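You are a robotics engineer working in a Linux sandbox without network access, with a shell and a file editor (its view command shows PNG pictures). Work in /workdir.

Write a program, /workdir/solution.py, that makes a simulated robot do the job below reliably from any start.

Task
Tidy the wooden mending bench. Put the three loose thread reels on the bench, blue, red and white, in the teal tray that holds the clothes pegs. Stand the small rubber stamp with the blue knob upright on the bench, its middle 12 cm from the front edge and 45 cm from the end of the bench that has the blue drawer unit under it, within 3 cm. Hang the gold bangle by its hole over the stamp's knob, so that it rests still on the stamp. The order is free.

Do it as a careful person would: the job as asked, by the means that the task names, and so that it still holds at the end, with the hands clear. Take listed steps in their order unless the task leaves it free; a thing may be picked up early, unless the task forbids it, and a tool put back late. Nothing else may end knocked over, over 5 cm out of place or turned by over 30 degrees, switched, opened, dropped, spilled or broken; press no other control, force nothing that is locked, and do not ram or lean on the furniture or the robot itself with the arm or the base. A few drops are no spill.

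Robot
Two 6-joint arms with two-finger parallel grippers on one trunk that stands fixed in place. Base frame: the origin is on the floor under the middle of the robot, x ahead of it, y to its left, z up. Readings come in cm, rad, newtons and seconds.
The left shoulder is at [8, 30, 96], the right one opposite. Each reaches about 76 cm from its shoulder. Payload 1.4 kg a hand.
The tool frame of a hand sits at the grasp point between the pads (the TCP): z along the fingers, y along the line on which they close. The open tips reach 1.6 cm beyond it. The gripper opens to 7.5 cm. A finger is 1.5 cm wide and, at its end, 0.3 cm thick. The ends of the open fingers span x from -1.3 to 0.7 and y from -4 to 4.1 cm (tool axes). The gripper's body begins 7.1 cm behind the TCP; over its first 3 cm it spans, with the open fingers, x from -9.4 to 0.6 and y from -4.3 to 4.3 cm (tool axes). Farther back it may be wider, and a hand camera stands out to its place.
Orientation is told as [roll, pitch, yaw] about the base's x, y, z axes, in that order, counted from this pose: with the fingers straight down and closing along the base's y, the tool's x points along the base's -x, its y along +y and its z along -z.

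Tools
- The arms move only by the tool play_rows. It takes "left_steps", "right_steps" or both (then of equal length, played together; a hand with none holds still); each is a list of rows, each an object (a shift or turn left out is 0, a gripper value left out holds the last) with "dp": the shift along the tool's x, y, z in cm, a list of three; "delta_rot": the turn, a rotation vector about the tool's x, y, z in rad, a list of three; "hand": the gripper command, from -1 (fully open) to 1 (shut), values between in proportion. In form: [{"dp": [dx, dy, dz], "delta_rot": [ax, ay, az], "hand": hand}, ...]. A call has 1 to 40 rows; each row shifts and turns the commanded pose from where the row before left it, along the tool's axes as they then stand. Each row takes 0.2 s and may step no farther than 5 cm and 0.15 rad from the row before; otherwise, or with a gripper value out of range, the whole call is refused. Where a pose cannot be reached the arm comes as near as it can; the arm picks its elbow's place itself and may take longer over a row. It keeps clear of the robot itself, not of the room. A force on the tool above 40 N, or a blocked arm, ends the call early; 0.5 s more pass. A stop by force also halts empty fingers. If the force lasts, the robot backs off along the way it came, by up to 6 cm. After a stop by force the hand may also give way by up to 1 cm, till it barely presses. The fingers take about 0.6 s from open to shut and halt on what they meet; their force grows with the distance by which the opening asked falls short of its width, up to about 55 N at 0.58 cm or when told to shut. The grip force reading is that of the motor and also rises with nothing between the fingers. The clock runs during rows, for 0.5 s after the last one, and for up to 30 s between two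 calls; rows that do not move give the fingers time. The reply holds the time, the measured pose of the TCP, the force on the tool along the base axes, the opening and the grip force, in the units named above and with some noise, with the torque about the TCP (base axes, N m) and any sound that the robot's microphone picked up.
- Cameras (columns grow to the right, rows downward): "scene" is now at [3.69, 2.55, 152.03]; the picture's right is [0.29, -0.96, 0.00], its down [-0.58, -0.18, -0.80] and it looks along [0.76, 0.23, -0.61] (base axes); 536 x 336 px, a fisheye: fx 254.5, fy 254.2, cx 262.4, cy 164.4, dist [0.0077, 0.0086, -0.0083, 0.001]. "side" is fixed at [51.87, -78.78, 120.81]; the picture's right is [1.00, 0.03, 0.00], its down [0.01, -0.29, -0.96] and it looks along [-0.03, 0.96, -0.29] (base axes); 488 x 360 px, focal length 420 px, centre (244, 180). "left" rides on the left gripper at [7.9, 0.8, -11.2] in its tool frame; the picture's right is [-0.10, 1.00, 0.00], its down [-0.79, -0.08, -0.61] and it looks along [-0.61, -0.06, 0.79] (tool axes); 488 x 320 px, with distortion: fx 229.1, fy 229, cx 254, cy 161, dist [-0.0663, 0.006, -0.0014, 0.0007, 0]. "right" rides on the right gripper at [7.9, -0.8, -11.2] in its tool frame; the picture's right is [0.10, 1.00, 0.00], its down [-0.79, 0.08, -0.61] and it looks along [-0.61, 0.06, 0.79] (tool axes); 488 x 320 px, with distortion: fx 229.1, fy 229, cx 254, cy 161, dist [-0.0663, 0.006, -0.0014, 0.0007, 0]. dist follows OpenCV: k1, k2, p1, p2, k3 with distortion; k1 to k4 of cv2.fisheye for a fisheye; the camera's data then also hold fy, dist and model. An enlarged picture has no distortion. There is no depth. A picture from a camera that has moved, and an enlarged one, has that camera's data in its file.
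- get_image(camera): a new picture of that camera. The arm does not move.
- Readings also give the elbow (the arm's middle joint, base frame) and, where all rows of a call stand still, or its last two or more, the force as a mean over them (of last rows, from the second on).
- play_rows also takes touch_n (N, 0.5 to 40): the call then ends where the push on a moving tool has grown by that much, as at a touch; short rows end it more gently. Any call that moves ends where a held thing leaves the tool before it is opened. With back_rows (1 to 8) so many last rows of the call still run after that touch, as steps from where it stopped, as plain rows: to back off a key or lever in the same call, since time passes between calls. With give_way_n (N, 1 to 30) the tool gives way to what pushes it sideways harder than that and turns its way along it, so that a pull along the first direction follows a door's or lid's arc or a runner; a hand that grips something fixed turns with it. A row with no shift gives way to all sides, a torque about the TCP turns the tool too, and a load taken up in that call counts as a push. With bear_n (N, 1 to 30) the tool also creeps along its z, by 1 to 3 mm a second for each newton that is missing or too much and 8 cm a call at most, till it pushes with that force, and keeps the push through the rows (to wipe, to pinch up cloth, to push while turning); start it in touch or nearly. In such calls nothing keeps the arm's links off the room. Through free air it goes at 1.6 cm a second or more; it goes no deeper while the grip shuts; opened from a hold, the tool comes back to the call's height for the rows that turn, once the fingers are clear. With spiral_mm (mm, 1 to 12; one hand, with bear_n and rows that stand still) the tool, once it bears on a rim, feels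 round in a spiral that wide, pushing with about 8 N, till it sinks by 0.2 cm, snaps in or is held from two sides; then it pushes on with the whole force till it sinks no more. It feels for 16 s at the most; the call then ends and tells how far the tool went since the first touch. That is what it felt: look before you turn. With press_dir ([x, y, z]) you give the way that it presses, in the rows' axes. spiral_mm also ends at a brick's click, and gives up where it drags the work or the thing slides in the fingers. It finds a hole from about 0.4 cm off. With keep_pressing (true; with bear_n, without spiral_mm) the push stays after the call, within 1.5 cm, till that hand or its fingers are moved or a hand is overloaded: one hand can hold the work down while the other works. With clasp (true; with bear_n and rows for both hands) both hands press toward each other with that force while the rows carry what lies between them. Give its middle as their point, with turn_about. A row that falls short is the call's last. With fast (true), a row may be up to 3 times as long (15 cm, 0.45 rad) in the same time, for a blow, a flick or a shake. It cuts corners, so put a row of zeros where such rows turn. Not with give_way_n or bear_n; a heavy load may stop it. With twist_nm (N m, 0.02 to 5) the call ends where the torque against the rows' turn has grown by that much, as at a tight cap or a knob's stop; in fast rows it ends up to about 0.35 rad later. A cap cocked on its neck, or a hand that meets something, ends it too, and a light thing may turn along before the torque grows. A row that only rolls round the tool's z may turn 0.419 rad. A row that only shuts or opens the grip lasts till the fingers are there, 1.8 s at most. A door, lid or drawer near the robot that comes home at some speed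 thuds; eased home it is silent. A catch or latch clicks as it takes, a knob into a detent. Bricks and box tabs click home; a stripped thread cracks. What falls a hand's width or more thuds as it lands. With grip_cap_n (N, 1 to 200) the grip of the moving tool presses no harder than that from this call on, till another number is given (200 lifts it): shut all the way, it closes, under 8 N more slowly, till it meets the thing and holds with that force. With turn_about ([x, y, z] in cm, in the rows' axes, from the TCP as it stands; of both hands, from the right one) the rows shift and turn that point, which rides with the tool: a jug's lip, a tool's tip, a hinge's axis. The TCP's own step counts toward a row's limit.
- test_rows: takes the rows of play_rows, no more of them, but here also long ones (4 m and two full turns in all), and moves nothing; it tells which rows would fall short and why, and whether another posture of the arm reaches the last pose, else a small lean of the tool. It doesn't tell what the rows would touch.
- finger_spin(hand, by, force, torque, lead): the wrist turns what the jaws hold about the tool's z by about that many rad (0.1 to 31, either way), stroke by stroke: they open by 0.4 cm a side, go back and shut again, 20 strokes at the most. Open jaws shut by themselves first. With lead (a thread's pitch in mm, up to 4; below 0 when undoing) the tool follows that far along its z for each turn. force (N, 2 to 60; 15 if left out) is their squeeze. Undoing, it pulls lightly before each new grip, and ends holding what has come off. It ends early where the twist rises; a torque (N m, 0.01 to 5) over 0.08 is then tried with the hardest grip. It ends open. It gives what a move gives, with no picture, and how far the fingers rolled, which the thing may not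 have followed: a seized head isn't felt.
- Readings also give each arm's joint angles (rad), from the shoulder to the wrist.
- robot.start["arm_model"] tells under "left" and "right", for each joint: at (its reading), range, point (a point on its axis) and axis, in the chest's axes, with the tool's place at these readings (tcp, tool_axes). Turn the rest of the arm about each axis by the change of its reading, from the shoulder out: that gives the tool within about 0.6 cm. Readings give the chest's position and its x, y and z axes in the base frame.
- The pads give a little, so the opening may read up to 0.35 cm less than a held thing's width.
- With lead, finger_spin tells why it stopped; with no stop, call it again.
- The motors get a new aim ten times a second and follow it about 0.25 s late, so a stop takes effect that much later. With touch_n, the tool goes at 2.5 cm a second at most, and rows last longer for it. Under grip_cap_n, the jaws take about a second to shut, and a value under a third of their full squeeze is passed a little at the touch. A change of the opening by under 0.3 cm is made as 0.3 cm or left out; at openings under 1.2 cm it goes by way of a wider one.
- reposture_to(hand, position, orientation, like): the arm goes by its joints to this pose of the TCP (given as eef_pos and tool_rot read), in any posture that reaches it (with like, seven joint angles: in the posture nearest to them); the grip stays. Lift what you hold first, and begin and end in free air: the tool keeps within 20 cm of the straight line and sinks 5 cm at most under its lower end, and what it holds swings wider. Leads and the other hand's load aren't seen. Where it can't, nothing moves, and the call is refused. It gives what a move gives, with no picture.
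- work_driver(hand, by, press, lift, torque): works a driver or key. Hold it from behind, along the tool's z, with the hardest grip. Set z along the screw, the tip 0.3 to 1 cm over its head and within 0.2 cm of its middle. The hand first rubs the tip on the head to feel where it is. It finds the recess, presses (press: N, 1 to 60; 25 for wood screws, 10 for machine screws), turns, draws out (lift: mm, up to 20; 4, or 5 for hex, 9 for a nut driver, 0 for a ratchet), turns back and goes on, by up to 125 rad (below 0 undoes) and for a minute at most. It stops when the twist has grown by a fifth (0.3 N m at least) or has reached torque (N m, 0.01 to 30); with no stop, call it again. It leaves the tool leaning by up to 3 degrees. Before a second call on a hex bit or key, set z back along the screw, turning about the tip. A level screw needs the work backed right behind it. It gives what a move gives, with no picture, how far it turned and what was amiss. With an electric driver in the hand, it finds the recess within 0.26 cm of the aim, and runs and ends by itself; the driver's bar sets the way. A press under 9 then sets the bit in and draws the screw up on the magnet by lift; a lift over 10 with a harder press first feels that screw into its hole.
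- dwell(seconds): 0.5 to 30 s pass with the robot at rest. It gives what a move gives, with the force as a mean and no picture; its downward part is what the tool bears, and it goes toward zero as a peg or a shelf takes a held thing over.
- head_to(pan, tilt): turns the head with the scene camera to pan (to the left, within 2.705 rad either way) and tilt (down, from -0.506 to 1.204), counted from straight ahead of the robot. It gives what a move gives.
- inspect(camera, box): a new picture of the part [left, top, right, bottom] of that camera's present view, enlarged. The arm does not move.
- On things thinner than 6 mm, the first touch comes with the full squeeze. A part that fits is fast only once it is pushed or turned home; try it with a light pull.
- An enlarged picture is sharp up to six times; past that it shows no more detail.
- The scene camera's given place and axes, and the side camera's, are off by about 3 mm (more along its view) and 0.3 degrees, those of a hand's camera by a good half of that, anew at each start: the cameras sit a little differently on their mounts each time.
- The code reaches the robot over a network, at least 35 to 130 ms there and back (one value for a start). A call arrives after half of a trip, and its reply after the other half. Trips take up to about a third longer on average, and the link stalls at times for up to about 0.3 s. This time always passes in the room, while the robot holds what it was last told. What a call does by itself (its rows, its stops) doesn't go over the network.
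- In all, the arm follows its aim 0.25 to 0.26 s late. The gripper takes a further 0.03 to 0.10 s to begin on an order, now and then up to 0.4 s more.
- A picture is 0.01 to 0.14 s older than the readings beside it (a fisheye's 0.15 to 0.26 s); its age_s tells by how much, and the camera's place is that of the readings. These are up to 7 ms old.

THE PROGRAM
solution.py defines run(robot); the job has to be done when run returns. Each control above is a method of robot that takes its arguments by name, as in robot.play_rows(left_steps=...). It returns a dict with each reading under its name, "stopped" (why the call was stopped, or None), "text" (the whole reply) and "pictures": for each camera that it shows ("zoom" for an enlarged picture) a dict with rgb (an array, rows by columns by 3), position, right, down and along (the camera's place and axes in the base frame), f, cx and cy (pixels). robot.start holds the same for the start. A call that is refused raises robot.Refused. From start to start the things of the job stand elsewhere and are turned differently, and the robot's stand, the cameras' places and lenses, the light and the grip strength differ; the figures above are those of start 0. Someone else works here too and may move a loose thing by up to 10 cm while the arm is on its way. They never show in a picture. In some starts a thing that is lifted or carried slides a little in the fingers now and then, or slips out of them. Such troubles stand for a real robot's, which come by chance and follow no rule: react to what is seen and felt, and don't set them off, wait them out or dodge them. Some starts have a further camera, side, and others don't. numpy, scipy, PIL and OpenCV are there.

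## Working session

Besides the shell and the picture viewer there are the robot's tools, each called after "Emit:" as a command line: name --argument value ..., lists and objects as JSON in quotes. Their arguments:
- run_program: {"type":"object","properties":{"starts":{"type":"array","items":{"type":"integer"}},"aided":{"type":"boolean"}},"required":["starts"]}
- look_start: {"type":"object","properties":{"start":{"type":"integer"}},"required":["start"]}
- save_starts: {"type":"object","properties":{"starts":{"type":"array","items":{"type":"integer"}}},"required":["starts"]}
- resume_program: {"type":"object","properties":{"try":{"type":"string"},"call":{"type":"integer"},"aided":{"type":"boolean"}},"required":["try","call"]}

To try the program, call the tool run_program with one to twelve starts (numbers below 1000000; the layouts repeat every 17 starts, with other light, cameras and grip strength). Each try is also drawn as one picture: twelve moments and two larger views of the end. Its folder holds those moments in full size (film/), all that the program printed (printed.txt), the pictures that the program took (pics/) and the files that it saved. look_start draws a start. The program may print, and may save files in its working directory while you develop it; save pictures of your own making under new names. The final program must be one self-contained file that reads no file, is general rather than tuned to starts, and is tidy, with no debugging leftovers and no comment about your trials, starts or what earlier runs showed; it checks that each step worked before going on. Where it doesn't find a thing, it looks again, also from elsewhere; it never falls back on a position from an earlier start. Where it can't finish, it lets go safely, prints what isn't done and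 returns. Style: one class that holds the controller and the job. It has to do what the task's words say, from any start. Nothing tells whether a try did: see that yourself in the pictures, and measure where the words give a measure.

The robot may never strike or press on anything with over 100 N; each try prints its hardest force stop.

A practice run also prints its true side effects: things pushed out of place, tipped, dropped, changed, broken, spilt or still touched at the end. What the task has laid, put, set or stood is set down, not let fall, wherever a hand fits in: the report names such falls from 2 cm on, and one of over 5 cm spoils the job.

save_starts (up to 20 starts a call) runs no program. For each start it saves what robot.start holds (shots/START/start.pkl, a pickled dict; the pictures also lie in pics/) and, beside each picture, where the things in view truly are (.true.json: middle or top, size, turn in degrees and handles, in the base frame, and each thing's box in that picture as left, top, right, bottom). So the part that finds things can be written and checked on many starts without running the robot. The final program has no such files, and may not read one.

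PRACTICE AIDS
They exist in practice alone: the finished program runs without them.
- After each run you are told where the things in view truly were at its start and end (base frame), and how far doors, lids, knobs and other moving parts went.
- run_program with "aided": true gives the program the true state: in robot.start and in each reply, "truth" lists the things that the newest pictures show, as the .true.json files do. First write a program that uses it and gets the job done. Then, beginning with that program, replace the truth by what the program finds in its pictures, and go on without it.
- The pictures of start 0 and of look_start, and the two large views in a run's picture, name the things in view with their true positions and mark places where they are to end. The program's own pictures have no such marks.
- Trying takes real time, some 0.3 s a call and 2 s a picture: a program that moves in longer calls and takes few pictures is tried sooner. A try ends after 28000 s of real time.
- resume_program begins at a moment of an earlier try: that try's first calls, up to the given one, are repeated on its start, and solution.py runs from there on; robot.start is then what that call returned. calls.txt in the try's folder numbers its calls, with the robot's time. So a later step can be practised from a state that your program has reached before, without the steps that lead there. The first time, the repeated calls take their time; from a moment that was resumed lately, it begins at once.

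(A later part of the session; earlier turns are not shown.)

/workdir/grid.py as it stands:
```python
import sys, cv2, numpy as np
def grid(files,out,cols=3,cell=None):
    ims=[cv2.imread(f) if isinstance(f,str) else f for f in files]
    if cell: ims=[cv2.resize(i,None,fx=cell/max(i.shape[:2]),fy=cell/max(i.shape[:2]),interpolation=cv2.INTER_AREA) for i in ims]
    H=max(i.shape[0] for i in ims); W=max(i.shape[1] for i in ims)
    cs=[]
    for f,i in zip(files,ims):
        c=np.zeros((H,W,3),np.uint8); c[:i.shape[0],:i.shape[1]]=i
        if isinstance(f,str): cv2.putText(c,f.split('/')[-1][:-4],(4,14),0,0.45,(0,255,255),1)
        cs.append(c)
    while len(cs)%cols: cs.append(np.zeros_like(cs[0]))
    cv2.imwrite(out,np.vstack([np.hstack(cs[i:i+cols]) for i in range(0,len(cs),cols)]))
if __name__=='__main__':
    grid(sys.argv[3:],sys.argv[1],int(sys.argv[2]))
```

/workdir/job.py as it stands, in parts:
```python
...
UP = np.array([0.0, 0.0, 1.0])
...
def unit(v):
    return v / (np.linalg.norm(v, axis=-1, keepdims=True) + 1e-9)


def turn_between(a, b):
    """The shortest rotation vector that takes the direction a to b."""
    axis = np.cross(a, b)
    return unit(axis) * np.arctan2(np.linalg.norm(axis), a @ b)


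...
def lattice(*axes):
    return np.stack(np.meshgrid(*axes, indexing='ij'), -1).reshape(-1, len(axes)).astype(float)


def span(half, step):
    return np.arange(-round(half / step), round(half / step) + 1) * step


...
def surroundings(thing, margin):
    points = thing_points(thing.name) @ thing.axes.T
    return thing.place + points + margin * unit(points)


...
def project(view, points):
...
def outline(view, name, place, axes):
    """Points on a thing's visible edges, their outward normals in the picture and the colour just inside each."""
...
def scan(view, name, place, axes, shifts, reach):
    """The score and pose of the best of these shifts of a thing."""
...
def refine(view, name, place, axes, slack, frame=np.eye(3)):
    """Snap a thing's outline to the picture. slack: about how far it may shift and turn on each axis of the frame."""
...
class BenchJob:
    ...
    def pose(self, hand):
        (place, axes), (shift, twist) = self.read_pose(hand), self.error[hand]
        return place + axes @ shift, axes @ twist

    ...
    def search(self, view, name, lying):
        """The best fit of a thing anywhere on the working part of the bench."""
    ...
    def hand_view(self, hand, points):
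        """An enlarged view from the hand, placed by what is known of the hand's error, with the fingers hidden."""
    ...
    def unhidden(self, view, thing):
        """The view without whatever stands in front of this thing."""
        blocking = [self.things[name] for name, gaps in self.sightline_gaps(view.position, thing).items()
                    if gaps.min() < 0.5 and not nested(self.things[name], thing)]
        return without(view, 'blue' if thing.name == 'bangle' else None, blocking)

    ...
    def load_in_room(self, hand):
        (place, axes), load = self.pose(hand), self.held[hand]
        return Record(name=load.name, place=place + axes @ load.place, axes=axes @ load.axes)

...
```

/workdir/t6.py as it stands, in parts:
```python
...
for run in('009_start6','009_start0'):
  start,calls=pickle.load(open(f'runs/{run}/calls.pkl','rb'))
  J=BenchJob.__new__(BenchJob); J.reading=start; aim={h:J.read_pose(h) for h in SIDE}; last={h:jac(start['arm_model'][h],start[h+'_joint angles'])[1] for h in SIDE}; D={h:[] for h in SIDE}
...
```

View /workdir/v/b.png

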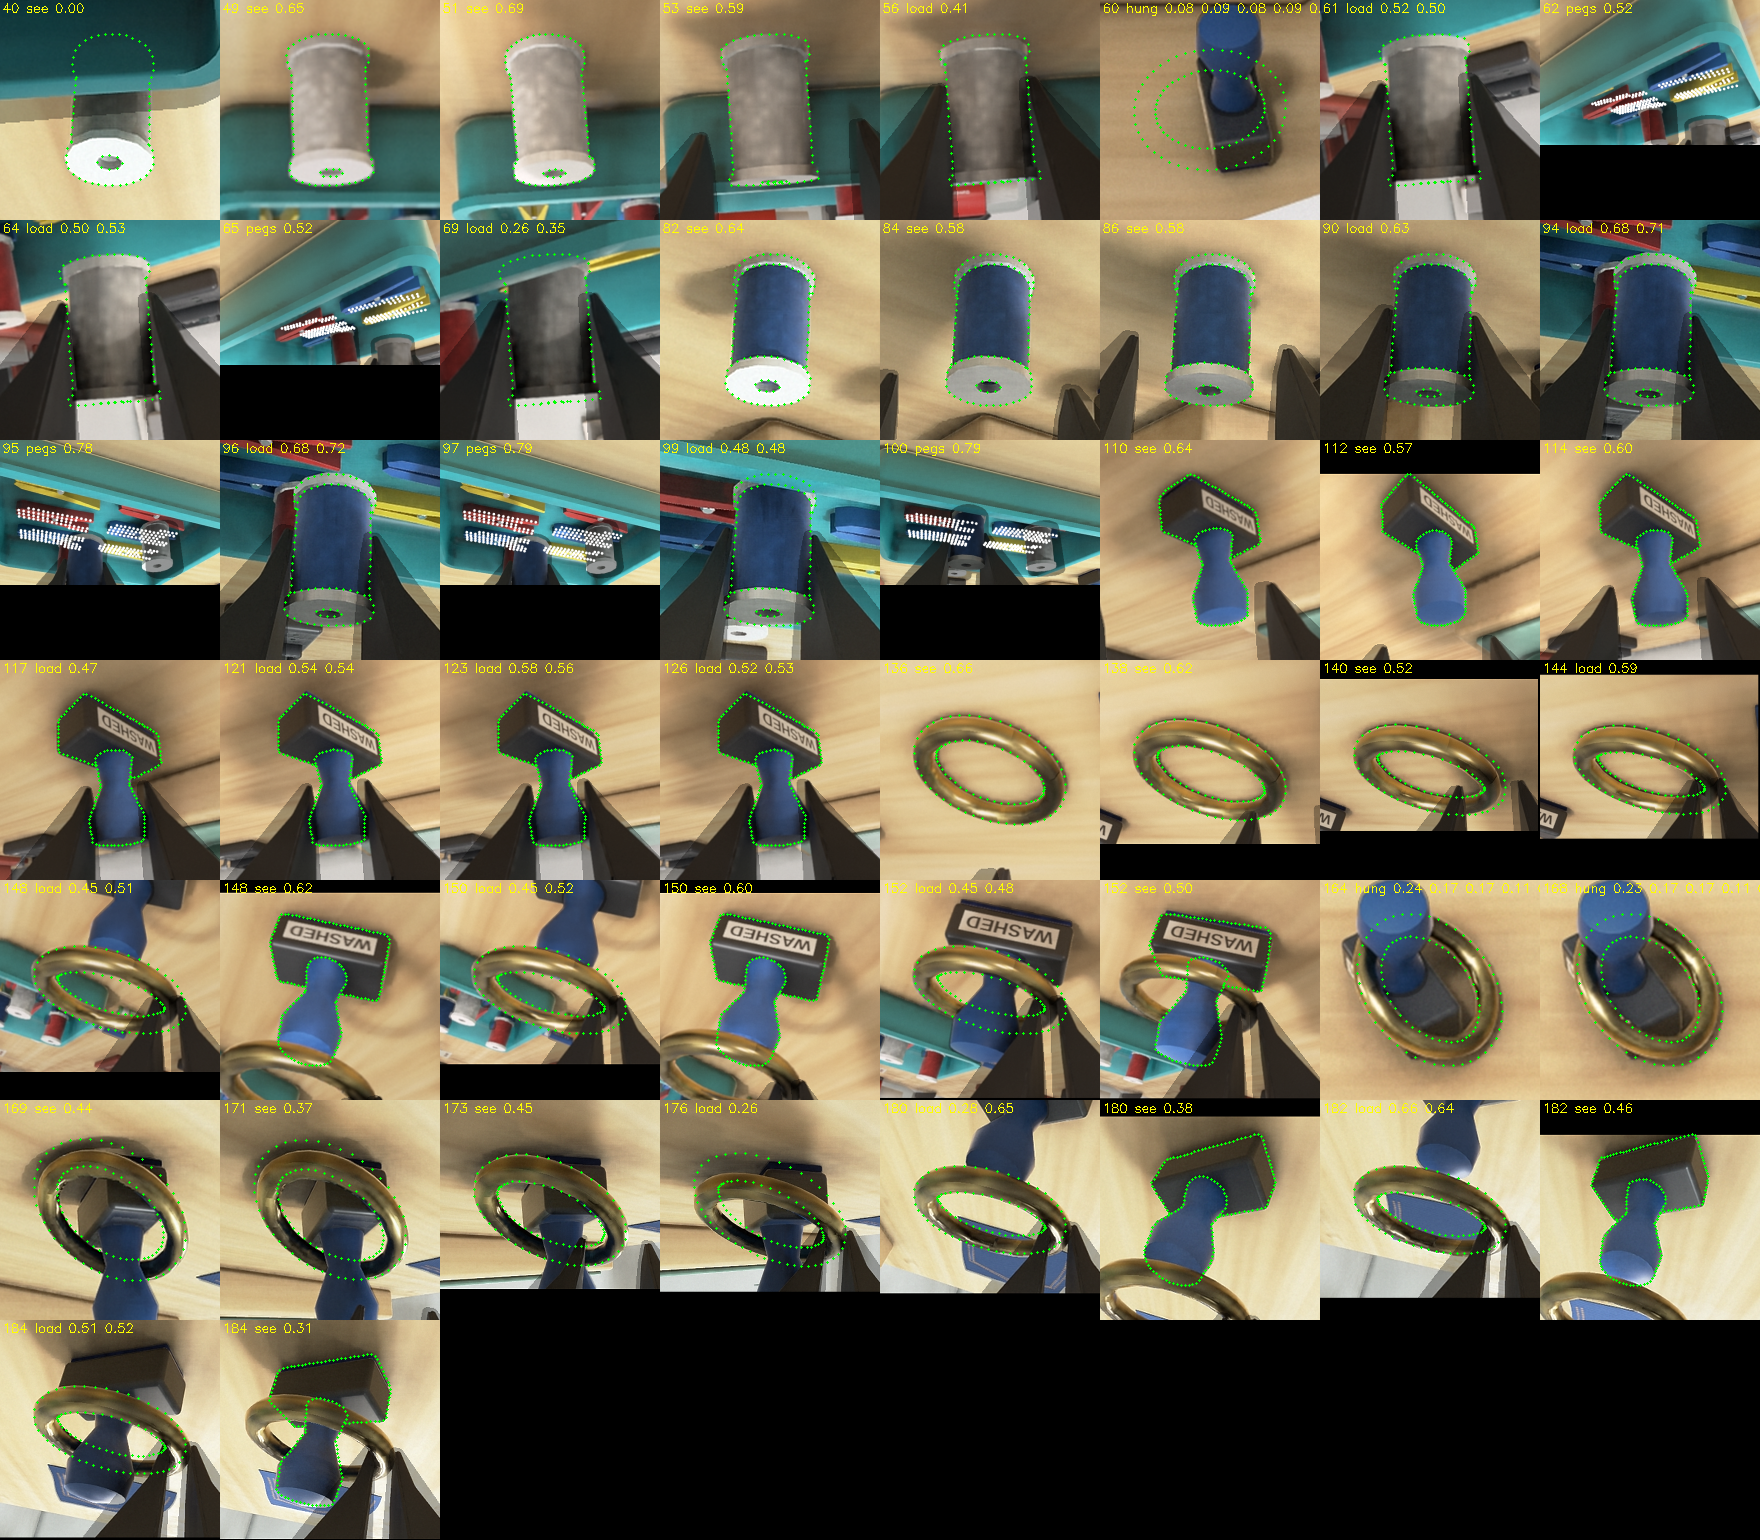

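View /workdir/v/a.png

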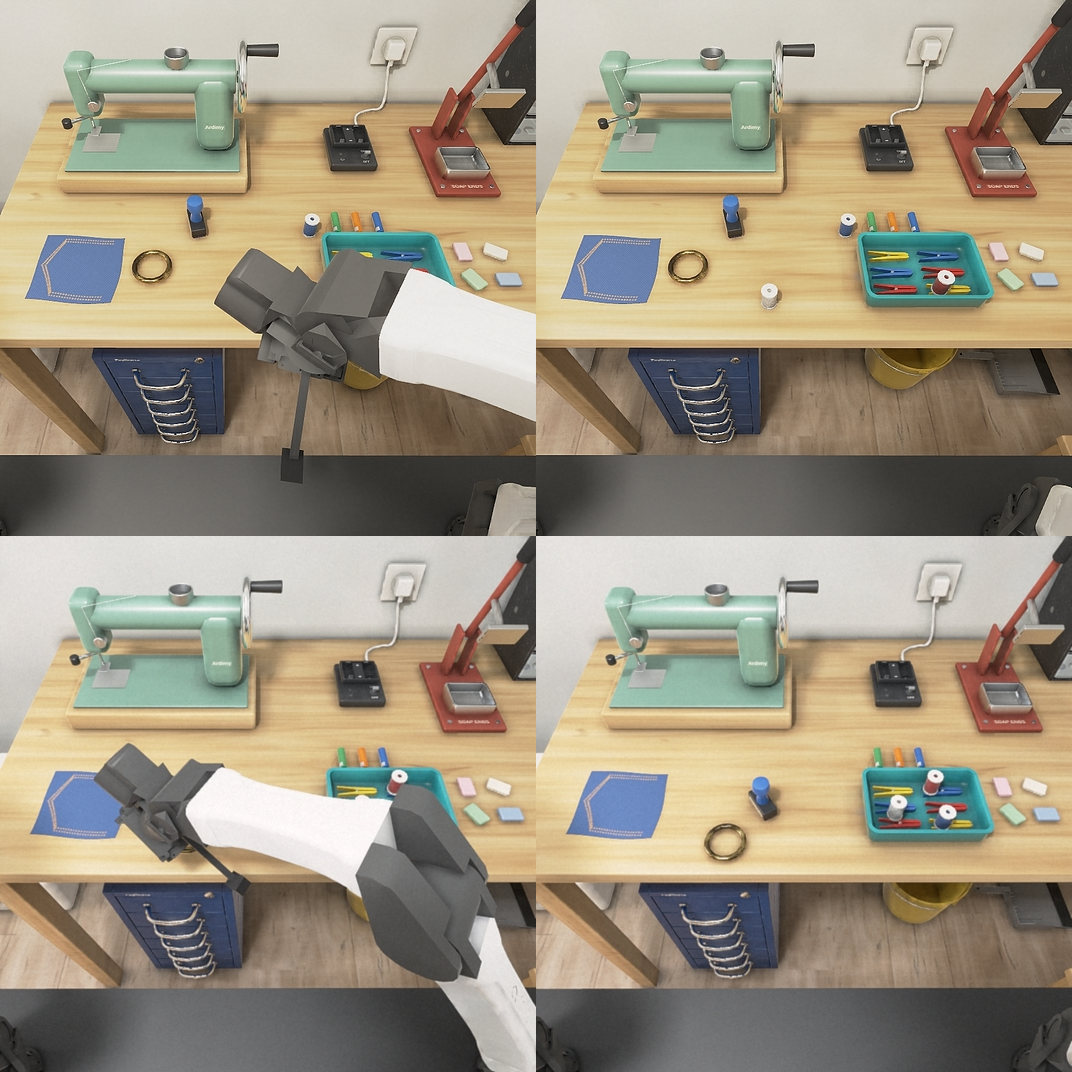

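```bash
cd /workdir && python3 - <<'EOF'
import pickle,cv2,numpy as np
from grid import grid
F=dict()
for n,im in pickle.load(open('runs/012_start25/fits.pkl','rb')): F.setdefault(n,im)
st,c=pickle.load(open('runs/012_start25/calls.pkl','rb'))
out=[c[n-1][2]['pictures']['zoom']['rgb'][:,:,::-1] for n in (138,140,152)]
out+=[cv2.resize(F[n],None,fx=2.2,fy=2.2,interpolation=cv2.INTER_CUBIC) for n in (138,140,152)]
grid(out,'v/a.png',3)
EOF
sed -n '/PLAN#132/,/survey#164/p' runs/012_start25/log.txt | cut -c1-170 | tail -32; grep -h "survey" runs/01*/log.txt | grep -oE "(blue|red |whit|stam)\[[^]]*\][0-9.]+L" | sort | uniq -c | sort -k1nr | awk '{$1="";print}' | cut -c1-40 | awk '!s[substr($0,1,10)]++' | head -20
```

```text
    play#145 l true [43.08 21.54 89.74] lag [0.41 0.03 0.83] F [1.0, -0.9, -1.9] w 0.83 
     miss [-0.25  0.05 -0.19] 
   drop [45.42  5.55 88.5 ] [47.48  7.65 90.43] [ 0.17 -0.55 -0.82] 0.2
    play#146 l true [47.5   7.88 97.33] lag [-0.01 -0.22 -0.3 ] F [-3.2, 0.9, -1.8] w 0.83 
  survey#147 tray[ 45.21 -21.9   88.  ]0.59 stam[45.47  5.53 89.64]0.50 bang? blue[ 41.43 -24.54  89.11]0.56 red [ 48.59 -23.9   89.38]0.64 whit[ 43.08 -16.69  89.55]0.71
   drop [45.47  5.53 88.5 ] [47.53  7.62 90.43] [ 0.17 -0.55 -0.82] 0.2
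   load#148 0.45 0.51 [ 0.75 -2.5   1.91] up [-0.01 -0.01  1.  ]
   see#148 stamp 0.62  off [-0.   -1.11 -0.44] error l [ 0.84  0.68 -0.19] [-0.44  4.18 -1.45]
   drop [45.47  5.53 88.5 ] [47.53  7.62 90.35] [ 0.17 -0.55 -0.82] 0.2
    play#149 l true [47.34  7.62 96.55] lag [-0.03 -0.29 -0.41] F [1.5, -0.2, 1.9] w 0.83 
     miss [-0.19 -0.   -0.41] 
   load#150 0.45 0.52 [ 0.77 -2.5   1.93] up [ 0.01 -0.    1.  ]
   see#150 stamp 0.60  off [-0.08  0.03  0.14] error l [ 0.85  0.78 -0.04] [-0.39  4.31 -1.68]
   drop [45.47  5.53 88.5 ] [47.53  7.62 90.39] [ 0.17 -0.54 -0.82] 0.2
    play#151 l true [47.27  7.67 91.96] lag [ 0.13 -0.13  0.46] F [5.6, -0.6, 0.4] w 0.83 
     miss [-0.26  0.05  0.08] 
   load#152 0.45 0.48 [ 0.76 -2.51  1.91] up [ 0. -0.  1.]
   see#152 stamp 0.50  off [-0.06  0.07  0.18] error l [0.84 0.82 0.16] [-0.79  5.3  -1.84]
   drop [45.47  5.53 88.5 ] [47.54  7.63 90.35] [ 0.17 -0.54 -0.82] 0.2
    play#153 l true [47.46  7.71 90.71] lag [ 0.13 -0.07  0.49] F [3.2, -0.8, 0.2] w 0.83 
    play#154 l true [47.45  7.67 90.83] lag [ 0.24 -0.12  1.06] F [2.0, -0.9, -2.3] w 0.83 
     miss [-0.09  0.04 -0.22] 
    play#155 l true [47.52  7.56 90.33] lag [-0.07  0.08 -0.74] F [-0.4, 0.9, 1.7] w 0.83 
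     miss [-0.01 -0.06  0.07] 
   open#156 l 1.9 -> 1.94 0.0 [47.49  7.54 90.24] 
    play#157 l true [47.34  7.53 91.74] lag [0.24 0.03 1.02] F [2.9, -0.4, -2.7] w 1.94 
     miss [-0.15 -0.02 -0.3 ] 
    play#158 l true [48.29  8.28 95.94] lag [0.28 0.1  0.36] F [-3.0, -0.7, -2.1] w 1.94 
     miss [-0.05 -0.12  0.7 ] 
    play#159 l true [ 24.9   43.86 104.71] lag [0.1  0.14 0.28] F [3.4, 0.8, 2.1] w 1.94 
   hung#164 0.24 0.17 0.17 0.11 0.23 0.18 0.11 0.23 0.23 0.11 0.11 0.23 0.12 0.12 0.16 0.13 0.10 0.11 0.15 0.12 0.09 0.13 0.11 0.09 0.09 0.41 [44.46  4.28 88.36] [ 0.   -
  survey#164 tray[ 45.22 -21.88  88.  ]0.58 stam[45.27  5.62 89.64]0.48 bang[44.46  4.28 88.36]0.41 blue[ 41.43 -24.54  89.11]0.56 red [ 48.59 -23.9   89.38]0.65 whit[ 43
 whit[ 48.79 -48.1 87.34]0.43L
 blue[53.51 9.11 87.34]0.41L
 red [ 52.44 -17.11 87.34]0.45L
 blue[ 42.62 -20.09 87.34]0.45L
 blue[ 43.09 -20.1 87.34]0.51L
 blue[ 49. -26.8 87.34]0.50L
 blue[49.69 8.58 87.34]0.44L
 blue[49.7 8.54 87.34]0.46L
 blue[53.04 9.61 87.34]0.41L
 blue[53.45 9.11 87.34]0.41L
 red [ 48.64 -21.28 87.34]0.41L
 whit[ 41.97 -16.61 87.34]0.58L
 whit[ 49.29 -43.01 87.34]0.47L
```

View /workdir/v/a.png

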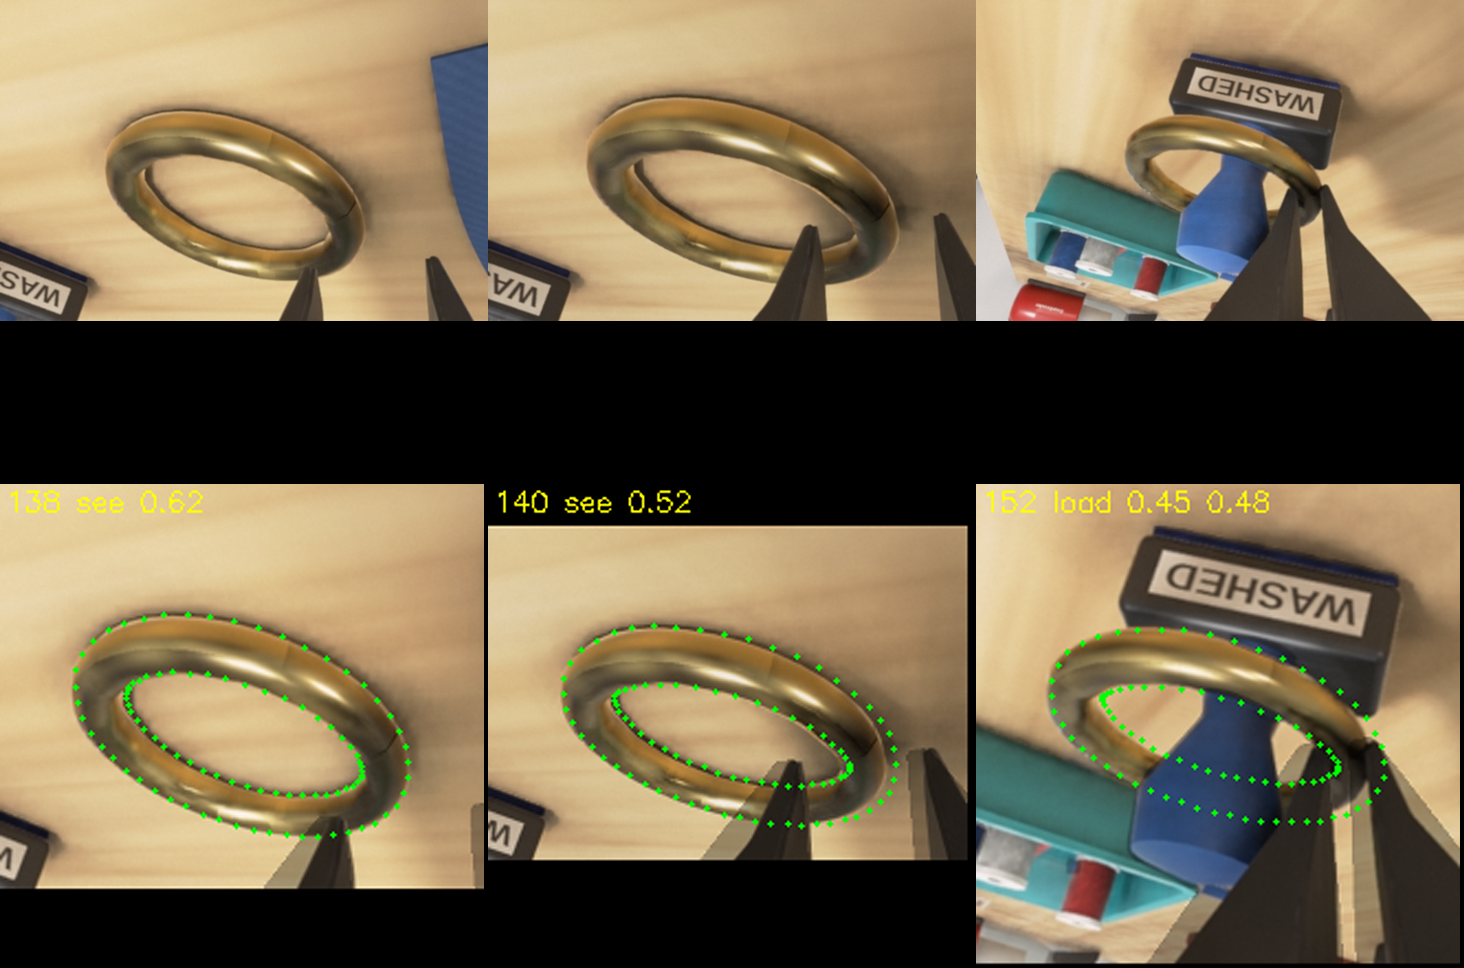

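```bash
cd /workdir && cp job.py job_v3.py && mkdir -p data && cat > replay.py <<'EOF'
# replays a try's recorded calls through the code that made them and dumps the state at each look
import pickle,sys,copy,importlib,numpy as np
job=importlib.import_module(sys.argv[1])
class Done(BaseException): pass
class Fake:
    class Refused(Exception): pass
    def __init__(s,start,calls): s.start=start; s.calls=calls; s.n=0
    def __getattr__(s,name):
        def f(**k):
            if s.n>=len(s.calls) or s.calls[s.n][0]!=name: raise Done(f'diverged at {s.n} {name}')
            s.n+=1; return s.calls[s.n-1][2]
        return f
for run in sys.argv[2:]:
    st,c=pickle.load(open(run+'/calls.pkl','rb')); r=Fake(st,c); J=job.BenchJob(r); out=[]
    def snap():
        return copy.deepcopy({k:getattr(J,k) for k in ('aim','error','sighted','held','things','goal','inward')}|{'reading':{k:v for k,v in J.reading.items() if k!='pictures'}})
    def spy(name):
        f=getattr(J,name)
        def g(*a,**k):
            s=snap(); shared=any(hasattr(x,'maps') for x in (*a,*k.values())); n=r.n+(not shared)
            res=f(*a,**k)
            out.append(dict(kind=name,n=n,state=s,args=[x for x in a if not hasattr(x,'maps')],kw={q:x for q,x in k.items() if not hasattr(x,'maps')},shared=shared,result=res,after=snap())); return res
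        setattr(J,name,g)
    for n in ('sight','check_load','survey'): spy(n)
    try: J.run()
    except Done as e: print(run,e)
    pickle.dump(out,open('data/'+run.split('/')[-1]+'.pkl','wb')); print(run,len(out),r.n,len(c),flush=True)
EOF
export OMP_NUM_THREADS=1 OPENBLAS_NUM_THREADS=1
time ( (python3 replay.py job_v3 runs/012_start2[2-7] | grep runs/) & (python3 replay.py job_v3 runs/012_start29 runs/012_start3* | grep runs/) ; wait )
```

```text
runs/012_start29 50 147 147
runs/012_start30 50 150 150
runs/012_start31 50 149 149
runs/012_start32 53 165 165
runs/012_start34 50 154 154
runs/012_start35 59 174 174
runs/012_start22 50 148 148
runs/012_start23 50 155 155
runs/012_start24 53 168 168
runs/012_start25 94 270 270
runs/012_start26 50 154 154
runs/012_start27 50 153 153
real	2m16.687s
user	4m13.143s
sys	0m4.147s
```

```bash
cd /workdir && cat > lab.py <<'EOF'
import pickle,copy,glob,numpy as np,cv2,job
from job import *
from grid import grid
np.set_printoptions(precision=2,suppress=True,linewidth=200)
class Fake:
    def __init__(s,start): s.start=start; s.next=None
    def inspect(s,**k): return {'pictures':{'zoom':s.next}}
def records(run):
    st,c=pickle.load(open(f'runs/{run}/calls.pkl','rb')); r=Fake(st); J=BenchJob(r)
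    for rec in pickle.load(open(f'data/{run}.pkl','rb')):
        def restore(rec=rec):
            for k,v in copy.deepcopy(rec['state']).items(): setattr(J,k,v)
            r.next=c[rec['n']-1][2]['pictures'].get('zoom')
        rec['restore']=restore; rec['calls']=c; restore(); yield J,rec
RUNS=[f.split('/')[1][:-4] for f in sorted(glob.glob('data/*.pkl'))]
def draw(J,v,t,txt,size=260,grow=1.3):
    u=project(v,outline(v,t.name,t.place,t.axes)[0]); k=size/max(np.ptp(u,axis=0)*grow); o=(u.min(0)+u.max(0))/2-size/2/k
    raw=(J.robot.next['rgb'][:,:,::-1]*(.75+.25*v.free[...,None])).astype(np.uint8)
    im=cv2.warpAffine(raw,np.array([[k,0,-k*(o[0]-.5)-.5],[0,k,-k*(o[1]-.5)-.5]]),(size,size),flags=cv2.INTER_CUBIC)
    for q in (u-o)*k: cv2.circle(im,tuple(np.floor(q).astype(int)),1,(0,255,0),-1)
    cv2.putText(im,txt,(2,12),0,.42,(0,255,255),1); return im
EOF
cat > u1.py <<'EOF'
from lab import *
out=[]
for run in RUNS:
    k=0
    for J,rec in records(run):
        if rec['kind']!='check_load': continue
        hand=rec['args'][0]
        if J.held[hand].name!='bangle': continue
        k+=1
        if k>4: break
        load,(place,axes)=J.load_in_room(hand),J.pose(hand)
        v=J.unhidden(J.hand_view(hand,surroundings(load,2)),load)
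        ray=unit(load.place-v.position); across=unit(np.cross(ray,UP)); F=np.array([across,np.cross(ray,across),ray])
        fits=[]
        for d in span(1.0,0.5):
            _,p,a=scan(v,'bangle',load.place+d*ray,load.axes,lattice(span(.5,.1),span(.5,.1),[0])@F,0.15)
            fits.append(refine(v,'bangle',p,a,[1,1,1,.03,.03,.03]))
        b=max(fits,key=lambda f:f.score); old=rec['after']['held'][hand].place
        P=axes.T@(b.place-place); n=axes.T@b.axes[:,2]
        print(run[9:],rec['n'],'old',old,'new',P,'d',P-old,'tilt',np.degrees(turn_between(load.axes[:,2],b.axes[:,2]))[:2].round(0),'ymax %.2f'%(P[1]-np.sign(P[1])*3.1*np.sqrt(1-n[1]**2)),np.array([f.score for f in fits]))
        if k in(2,4): out.append(draw(J,v,b,f"{run[9:]} {rec['n']} {b.score:.2f}"))
grid(out,'v/a.png',6)
EOF
time python3 u1.py
```

```text
22 129 old [ 0.87 -3.15  2.31] new [ 0.75 -3.23  2.54] d [-0.12 -0.08  0.23] tilt [ 1. -1.] ymax -0.24 [0.58 0.59 0.59 0.59 0.59]
22 133 old [ 0.83 -3.17  2.24] new [ 0.81 -3.2   2.31] d [-0.01 -0.03  0.07] tilt [-0.  0.] ymax -0.20 [0.61 0.61 0.61 0.6  0.6 ]
22 134 old [ 0.83 -3.17  2.24] new [ 0.8  -3.2   2.32] d [-0.03 -0.03  0.08] tilt [-0.  0.] ymax -0.20 [0.61 0.61 0.61 0.61 0.61]
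22 136 old [ 0.84 -3.17  2.26] new [ 0.87 -3.19  2.21] d [ 0.03 -0.02 -0.05] tilt [-0.  1.] ymax -0.18 [0.63 0.63 0.63 0.63 0.59]
23 135 old [ 0.71 -3.03  2.3 ] new [ 0.6  -3.17  2.57] d [-0.11 -0.14  0.27] tilt [ 0. -1.] ymax -0.16 [0.58 0.58 0.59 0.59 0.58]
23 139 old [ 0.71 -3.03  2.3 ] new [ 0.64 -3.09  2.47] d [-0.07 -0.06  0.17] tilt [-0.  0.] ymax -0.07 [0.59 0.59 0.59 0.6  0.6 ]
23 141 old [ 0.72 -3.03  2.31] new [ 0.72 -3.08  2.37] d [ 0.   -0.05  0.06] tilt [-0.  0.] ymax -0.06 [0.61 0.61 0.61 0.61 0.61]
23 143 old [ 0.72 -3.03  2.31] new [ 0.7  -3.09  2.38] d [-0.02 -0.06  0.07] tilt [-1.  0.] ymax -0.07 [0.61 0.61 0.61 0.62 0.62]
24 133 old [ 0.46 -2.98  2.26] new [ 0.43 -2.96  2.3 ] d [-0.03  0.03  0.04] tilt [ 1. -0.] ymax 0.04 [0.57 0.57 0.58 0.6  0.61]
24 137 old [ 0.42 -3.01  2.17] new [ 0.4  -3.2   2.34] d [-0.02 -0.19  0.16] tilt [-1.  1.] ymax -0.17 [0.61 0.62 0.62 0.62 0.62]
24 138 old [ 0.42 -3.01  2.18] new [ 0.39 -3.19  2.34] d [-0.02 -0.17  0.16] tilt [-1.  1.] ymax -0.16 [0.62 0.62 0.62 0.62 0.62]
24 141 old [ 0.43 -3.01  2.2 ] new [ 0.35 -3.22  2.52] d [-0.08 -0.21  0.32] tilt [-1.  1.] ymax -0.20 [0.59 0.59 0.59 0.6  0.6 ]
25 144 old [ 0.79 -2.48  1.97] new [ 0.81 -2.46  1.9 ] d [ 0.02  0.02 -0.07] tilt [ 0. -0.] ymax 0.54 [0.59 0.59 0.59 0.59 0.59]
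25 148 old [ 0.75 -2.5   1.91] new [ 0.59 -2.75  2.37] d [-0.17 -0.25  0.47] tilt [-1. -0.] ymax 0.26 [0.51 0.51 0.52 0.52 0.53]
25 150 old [ 0.77 -2.5   1.93] new [ 0.63 -2.72  2.29] d [-0.14 -0.21  0.35] tilt [-1. -0.] ymax 0.30 [0.52 0.52 0.52 0.52 0.52]
25 152 old [ 0.76 -2.51  1.91] new [ 0.67 -2.73  2.16] d [-0.09 -0.21  0.26] tilt [-1.  0.] ymax 0.29 [0.49 0.55 0.55 0.55 0.56]
26 134 old [ 0.57 -2.67  2.34] new [ 0.75 -2.52  1.89] d [ 0.19  0.16 -0.45] tilt [1. 0.] ymax 0.48 [0.64 0.64 0.64 0.64 0.64]
26 138 old [ 0.53 -2.7   2.26] new [ 0.51 -2.96  2.53] d [-0.02 -0.26  0.27] tilt [-1.  0.] ymax 0.06 [0.68 0.68 0.69 0.69 0.69]
26 139 old [ 0.53 -2.71  2.26] new [ 0.5  -2.98  2.57] d [-0.03 -0.27  0.31] tilt [-1.  0.] ymax 0.04 [0.69 0.69 0.69 0.7  0.7 ]
26 142 old [ 0.55 -2.71  2.28] new [ 0.58 -2.9   2.45] d [ 0.03 -0.19  0.16] tilt [-1.  1.] ymax 0.13 [0.55 0.55 0.62 0.62 0.62]
27 131 old [ 0.42 -2.57  2.06] new [ 0.55 -2.53  1.77] d [ 0.13  0.04 -0.29] tilt [1. 0.] ymax 0.46 [0.62 0.62 0.63 0.63 0.63]
27 135 old [ 0.39 -2.6   1.99] new [ 0.46 -2.76  2.04] d [ 0.07 -0.16  0.06] tilt [-0.  0.] ymax 0.25 [0.62 0.64 0.64 0.64 0.63]
27 138 old [ 0.42 -2.6   2.03] new [ 0.45 -2.75  2.05] d [ 0.03 -0.15  0.02] tilt [-0. -0.] ymax 0.26 [0.61 0.61 0.62 0.62 0.62]
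27 141 old [ 0.4  -2.62  1.98] new [ 0.41 -2.76  2.08] d [ 0.02 -0.14  0.1 ] tilt [-0.  0.] ymax 0.25 [0.61 0.62 0.62 0.63 0.63]
29 130 old [ 0.51 -2.73  2.05] new [ 0.61 -2.69  1.82] d [ 0.1   0.04 -0.23] tilt [0. 0.] ymax 0.32 [0.69 0.69 0.69 0.69 0.69]
29 134 old [ 0.47 -2.75  1.98] new [ 0.3  -3.01  2.45] d [-0.17 -0.26  0.47] tilt [-1.  0.] ymax 0.01 [0.63 0.64 0.64 0.64 0.64]
29 135 old [ 0.47 -2.75  1.98] new [ 0.34 -2.98  2.35] d [-0.13 -0.22  0.37] tilt [-1.  0.] ymax 0.04 [0.63 0.63 0.64 0.64 0.64]
29 137 old [ 0.46 -2.76  1.96] new [ 0.39 -2.95  2.23] d [-0.08 -0.18  0.27] tilt [-1.  0.] ymax 0.07 [0.58 0.59 0.6  0.61 0.61]
30 132 old [ 0.37 -3.21  2.43] new [ 0.6  -2.96  1.9 ] d [ 0.23  0.25 -0.53] tilt [0. 1.] ymax 0.04 [0.6  0.59 0.58 0.58 0.58]
30 136 old [ 0.35 -3.22  2.41] new [ 0.12 -3.29  2.8 ] d [-0.23 -0.08  0.39] tilt [-1.  0.] ymax -0.28 [0.53 0.53 0.53 0.53 0.53]
30 137 old [ 0.35 -3.21  2.42] new [ 0.15 -3.29  2.76] d [-0.2  -0.07  0.35] tilt [-1.  0.] ymax -0.28 [0.52 0.53 0.53 0.52 0.52]
30 139 old [ 0.32 -3.23  2.37] new [ 0.19 -3.29  2.65] d [-0.13 -0.06  0.27] tilt [-1.  0.] ymax -0.28 [0.53 0.53 0.54 0.53 0.53]
31 129 old [ 0.66 -3.11  2.4 ] new [ 0.67 -3.16  2.38] d [ 0.01 -0.05 -0.02] tilt [-0.  0.] ymax -0.15 [0.6  0.6  0.59 0.59 0.6 ]
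31 133 old [ 0.62 -3.13  2.35] new [ 0.44 -3.23  2.72] d [-0.18 -0.11  0.37] tilt [-1.  0.] ymax -0.22 [0.62 0.62 0.62 0.62 0.62]
31 134 old [ 0.62 -3.13  2.35] new [ 0.44 -3.24  2.72] d [-0.18 -0.11  0.37] tilt [-1.  0.] ymax -0.22 [0.62 0.62 0.62 0.62 0.62]
31 137 old [ 0.62 -3.13  2.35] new [ 0.56 -3.17  2.48] d [-0.06 -0.05  0.13] tilt [-1. -0.] ymax -0.16 [0.57 0.57 0.57 0.57 0.57]
32 132 old [ 0.42 -2.79  2.15] new [ 0.5  -2.73  1.96] d [ 0.08  0.06 -0.18] tilt [0. 0.] ymax 0.28 [0.61 0.61 0.61 0.61 0.62]
32 136 old [ 0.37 -2.82  2.07] new [ 0.25 -3.05  2.45] d [-0.13 -0.24  0.38] tilt [-1.  0.] ymax -0.03 [0.6  0.6  0.6  0.61 0.61]
32 137 old [ 0.38 -2.82  2.08] new [ 0.25 -3.05  2.44] d [-0.13 -0.23  0.37] tilt [-1.  0.] ymax -0.03 [0.55 0.6  0.6  0.61 0.61]
32 139 old [ 0.37 -2.82  2.06] new [ 0.56 -2.73  1.73] d [ 0.18  0.09 -0.33] tilt [0. 0.] ymax 0.27 [0.56 0.58 0.56 0.56 0.57]
34 133 old [ 0.67 -3.09  2.1 ] new [ 0.83 -2.88  1.69] d [ 0.16  0.21 -0.42] tilt [0. 1.] ymax 0.12 [0.66 0.66 0.65 0.65 0.65]
34 137 old [ 0.78 -3.16  2.72] new [ 0.86 -3.12  2.55] d [ 0.07  0.04 -0.17] tilt [5. 2.] ymax -0.17 [0.42 0.69 0.69 0.69 0.68]
34 140 old [ 0.79 -3.16  2.72] new [ 0.91 -3.08  2.45] d [ 0.13  0.08 -0.26] tilt [1. 0.] ymax -0.15 [0.65 0.65 0.65 0.65 0.65]
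34 142 old [ 0.79 -3.16  2.72] new [ 0.95 -3.02  2.32] d [ 0.16  0.14 -0.4 ] tilt [1. 0.] ymax -0.09 [0.62 0.62 0.61 0.61 0.61]
35 153 old [ 0.82 -2.81  2.02] new [ 0.85 -2.77  1.91] d [ 0.03  0.04 -0.11] tilt [ 0. -0.] ymax 0.23 [0.65 0.65 0.65 0.66 0.66]
35 157 old [ 0.77 -2.84  1.93] new [ 0.58 -3.1   2.49] d [-0.18 -0.26  0.56] tilt [-1.  0.] ymax -0.08 [0.52 0.52 0.51 0.5  0.5 ]
35 159 old [ 0.75 -2.85  1.9 ] new [ 0.52 -3.09  2.54] d [-0.23 -0.24  0.63] tilt [-1. -0.] ymax -0.07 [0.51 0.51 0.51 0.5  0.5 ]
35 161 old [ 0.74 -2.86  1.89] new [ 0.54 -3.21  2.66] d [-0.2  -0.35  0.78] tilt [-1.  1.] ymax -0.18 [0.5  0.5  0.5  0.51 0.52]
real	0m4.209s
user	0m3.717s
sys	0m0.401s
```

View /workdir/v/a.png

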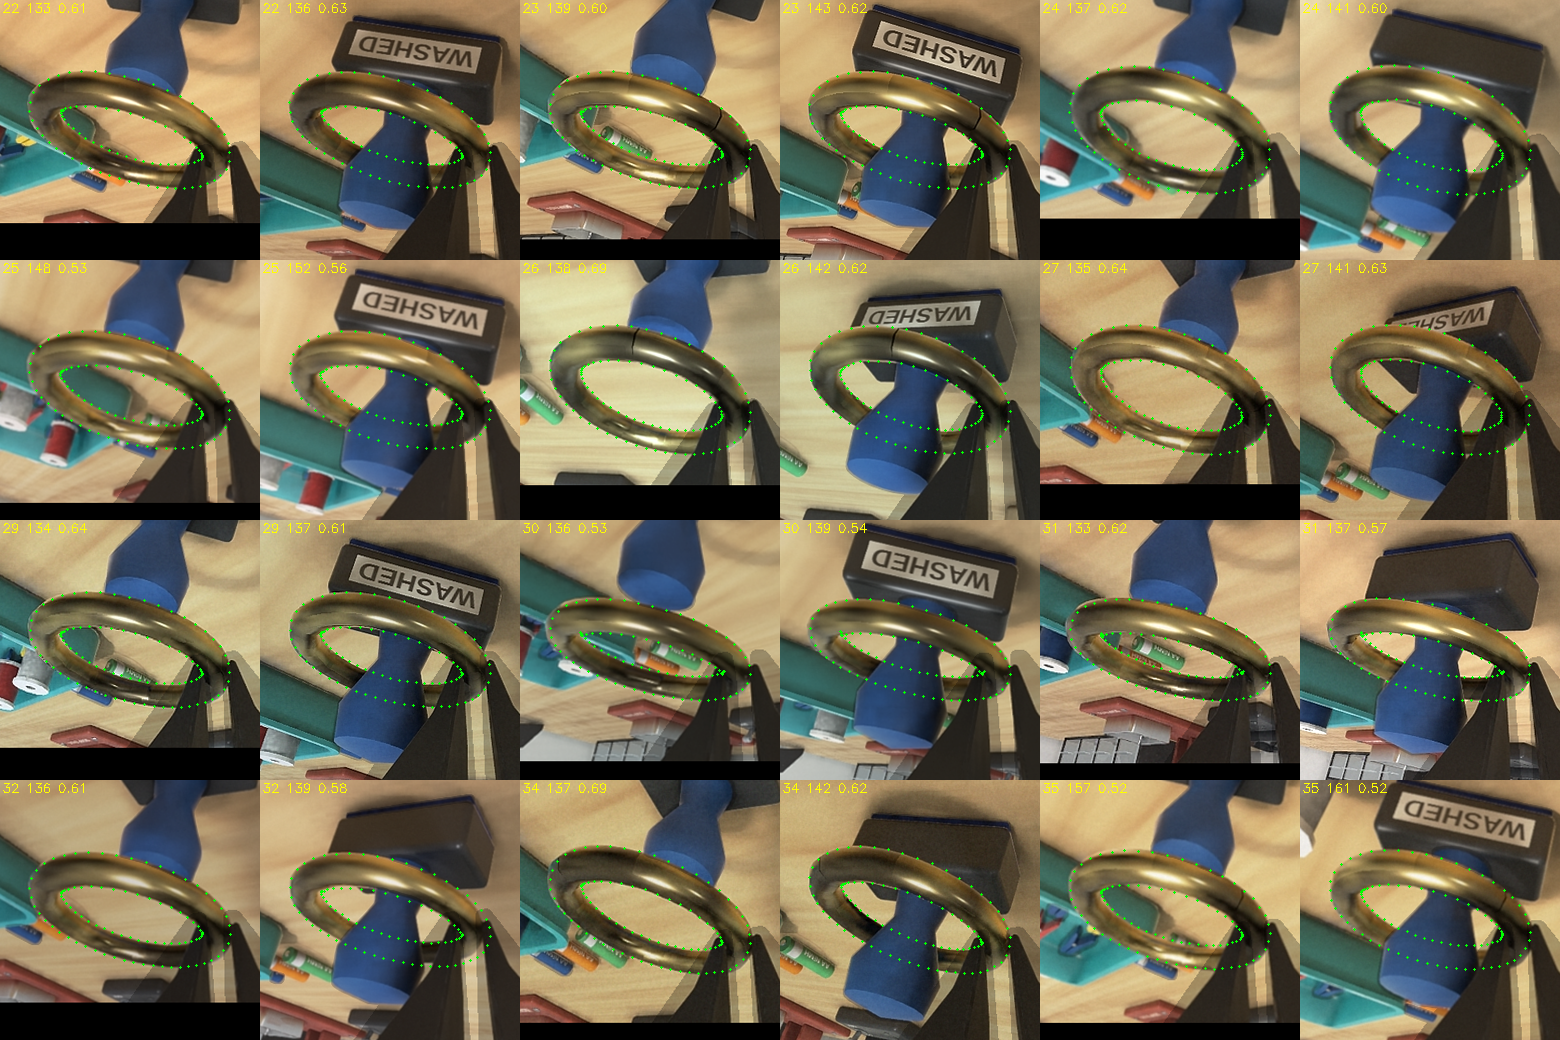

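```bash
cd /workdir && python3 - <<'EOF'
import glob,re,numpy as np
np.set_printoptions(precision=2,suppress=True,linewidth=200)
E=[];O=[];S=[]
for f in sorted(glob.glob('runs/01*/log.txt')):
    for l in open(f):
        if l.startswith('   see#') and 'FAILED' not in l:
            v=[np.array(x.split(),float) for x in re.findall(r'\[([^\]]*)\]',l)]
            s=float(re.search(r' (\d\.\d\d) +off',l).group(1))
            E.append((np.linalg.norm(v[1]),np.linalg.norm(v[2]),np.linalg.norm(v[0]),s,f[5:16],l.split()[0]))
for k,n in enumerate(('shift','deg','off')):
    print(n,np.percentile([e[k] for e in E],[50,90,99]),[(round(e[k],1),e[4],e[5]) for e in sorted(E,key=lambda e:-e[k])[:7]])
print('score',np.percentile([e[3] for e in E],[1,5,10,50]),[(e[3],e[4],e[5]) for e in sorted(E,key=lambda e:e[3])[:12]])
EOF
grep -lE "blue\[(53.51|49.69|53.04)" runs/01*/log.txt; grep -c "Setback\|!!" runs/01*/log.txt | grep -v ":0"; grep -h "pegs#" runs/01*/log.txt | awk '{print $2}' | sort -n | head -12 | tr '\n' ' '
```

```text
shift [0.77 1.29 2.23] [(np.float64(4.8), '012_start25', 'see#230'), (np.float64(4.4), '012_start25', 'see#228'), (np.float64(2.9), '010_start6/', 'see#18'), (np.float64(2.8), '010_start6/', 'see#15'), (np.float64(2.2), '012_start23', 'see#16'), (np.float64(2.2), '010_start6/', 'see#13'), (np.float64(2.2), '010_start6/', 'see#46')]
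deg [3.05 5.51 7.48] [(np.float64(7.9), '010_start6/', 'see#18'), (np.float64(7.8), '010_start6/', 'see#75'), (np.float64(7.7), '010_start6/', 'see#43'), (np.float64(7.6), '010_start6/', 'see#15'), (np.float64(7.6), '010_start6/', 'see#73'), (np.float64(7.4), '010_start6/', 'see#46'), (np.float64(7.1), '010_start6/', 'see#71')]
off [0.29 1.02 2.28] [(np.float64(4.0), '010_start6/', 'see#13'), (np.float64(3.8), '012_start25', 'see#228'), (np.float64(3.3), '012_start23', 'see#12'), (np.float64(2.6), '010_start8/', 'see#42'), (np.float64(2.3), '010_start8/', 'see#106'), (np.float64(2.3), '012_start25', 'see#49'), (np.float64(2.1), '012_start25', 'see#110')]
score [0.4  0.49 0.52 0.61] [(0.35, '012_start25', 'see#228'), (0.37, '012_start25', 'see#171'), (0.37, '012_start25', 'see#230'), (0.38, '011_start13', 'see#140'), (0.38, '012_start25', 'see#180'), (0.42, '011_start19', 'see#41'), (0.44, '011_start13', 'see#138'), (0.44, '012_start25', 'see#169'), (0.45, '011_start12', 'see#139'), (0.45, '011_start15', 'see#141'), (0.45, '012_start25', 'see#173'), (0.46, '011_start13', 'see#136')]
runs/010_start6/log.txt
runs/010_start10/log.txt:2
runs/011_start12/log.txt:5
runs/012_start25/log.txt:8
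runs/012_start35/log.txt:6
0.52 0.52 0.67 0.68 0.68 0.68 0.69 0.69 0.72 0.72 0.72 0.72 
```

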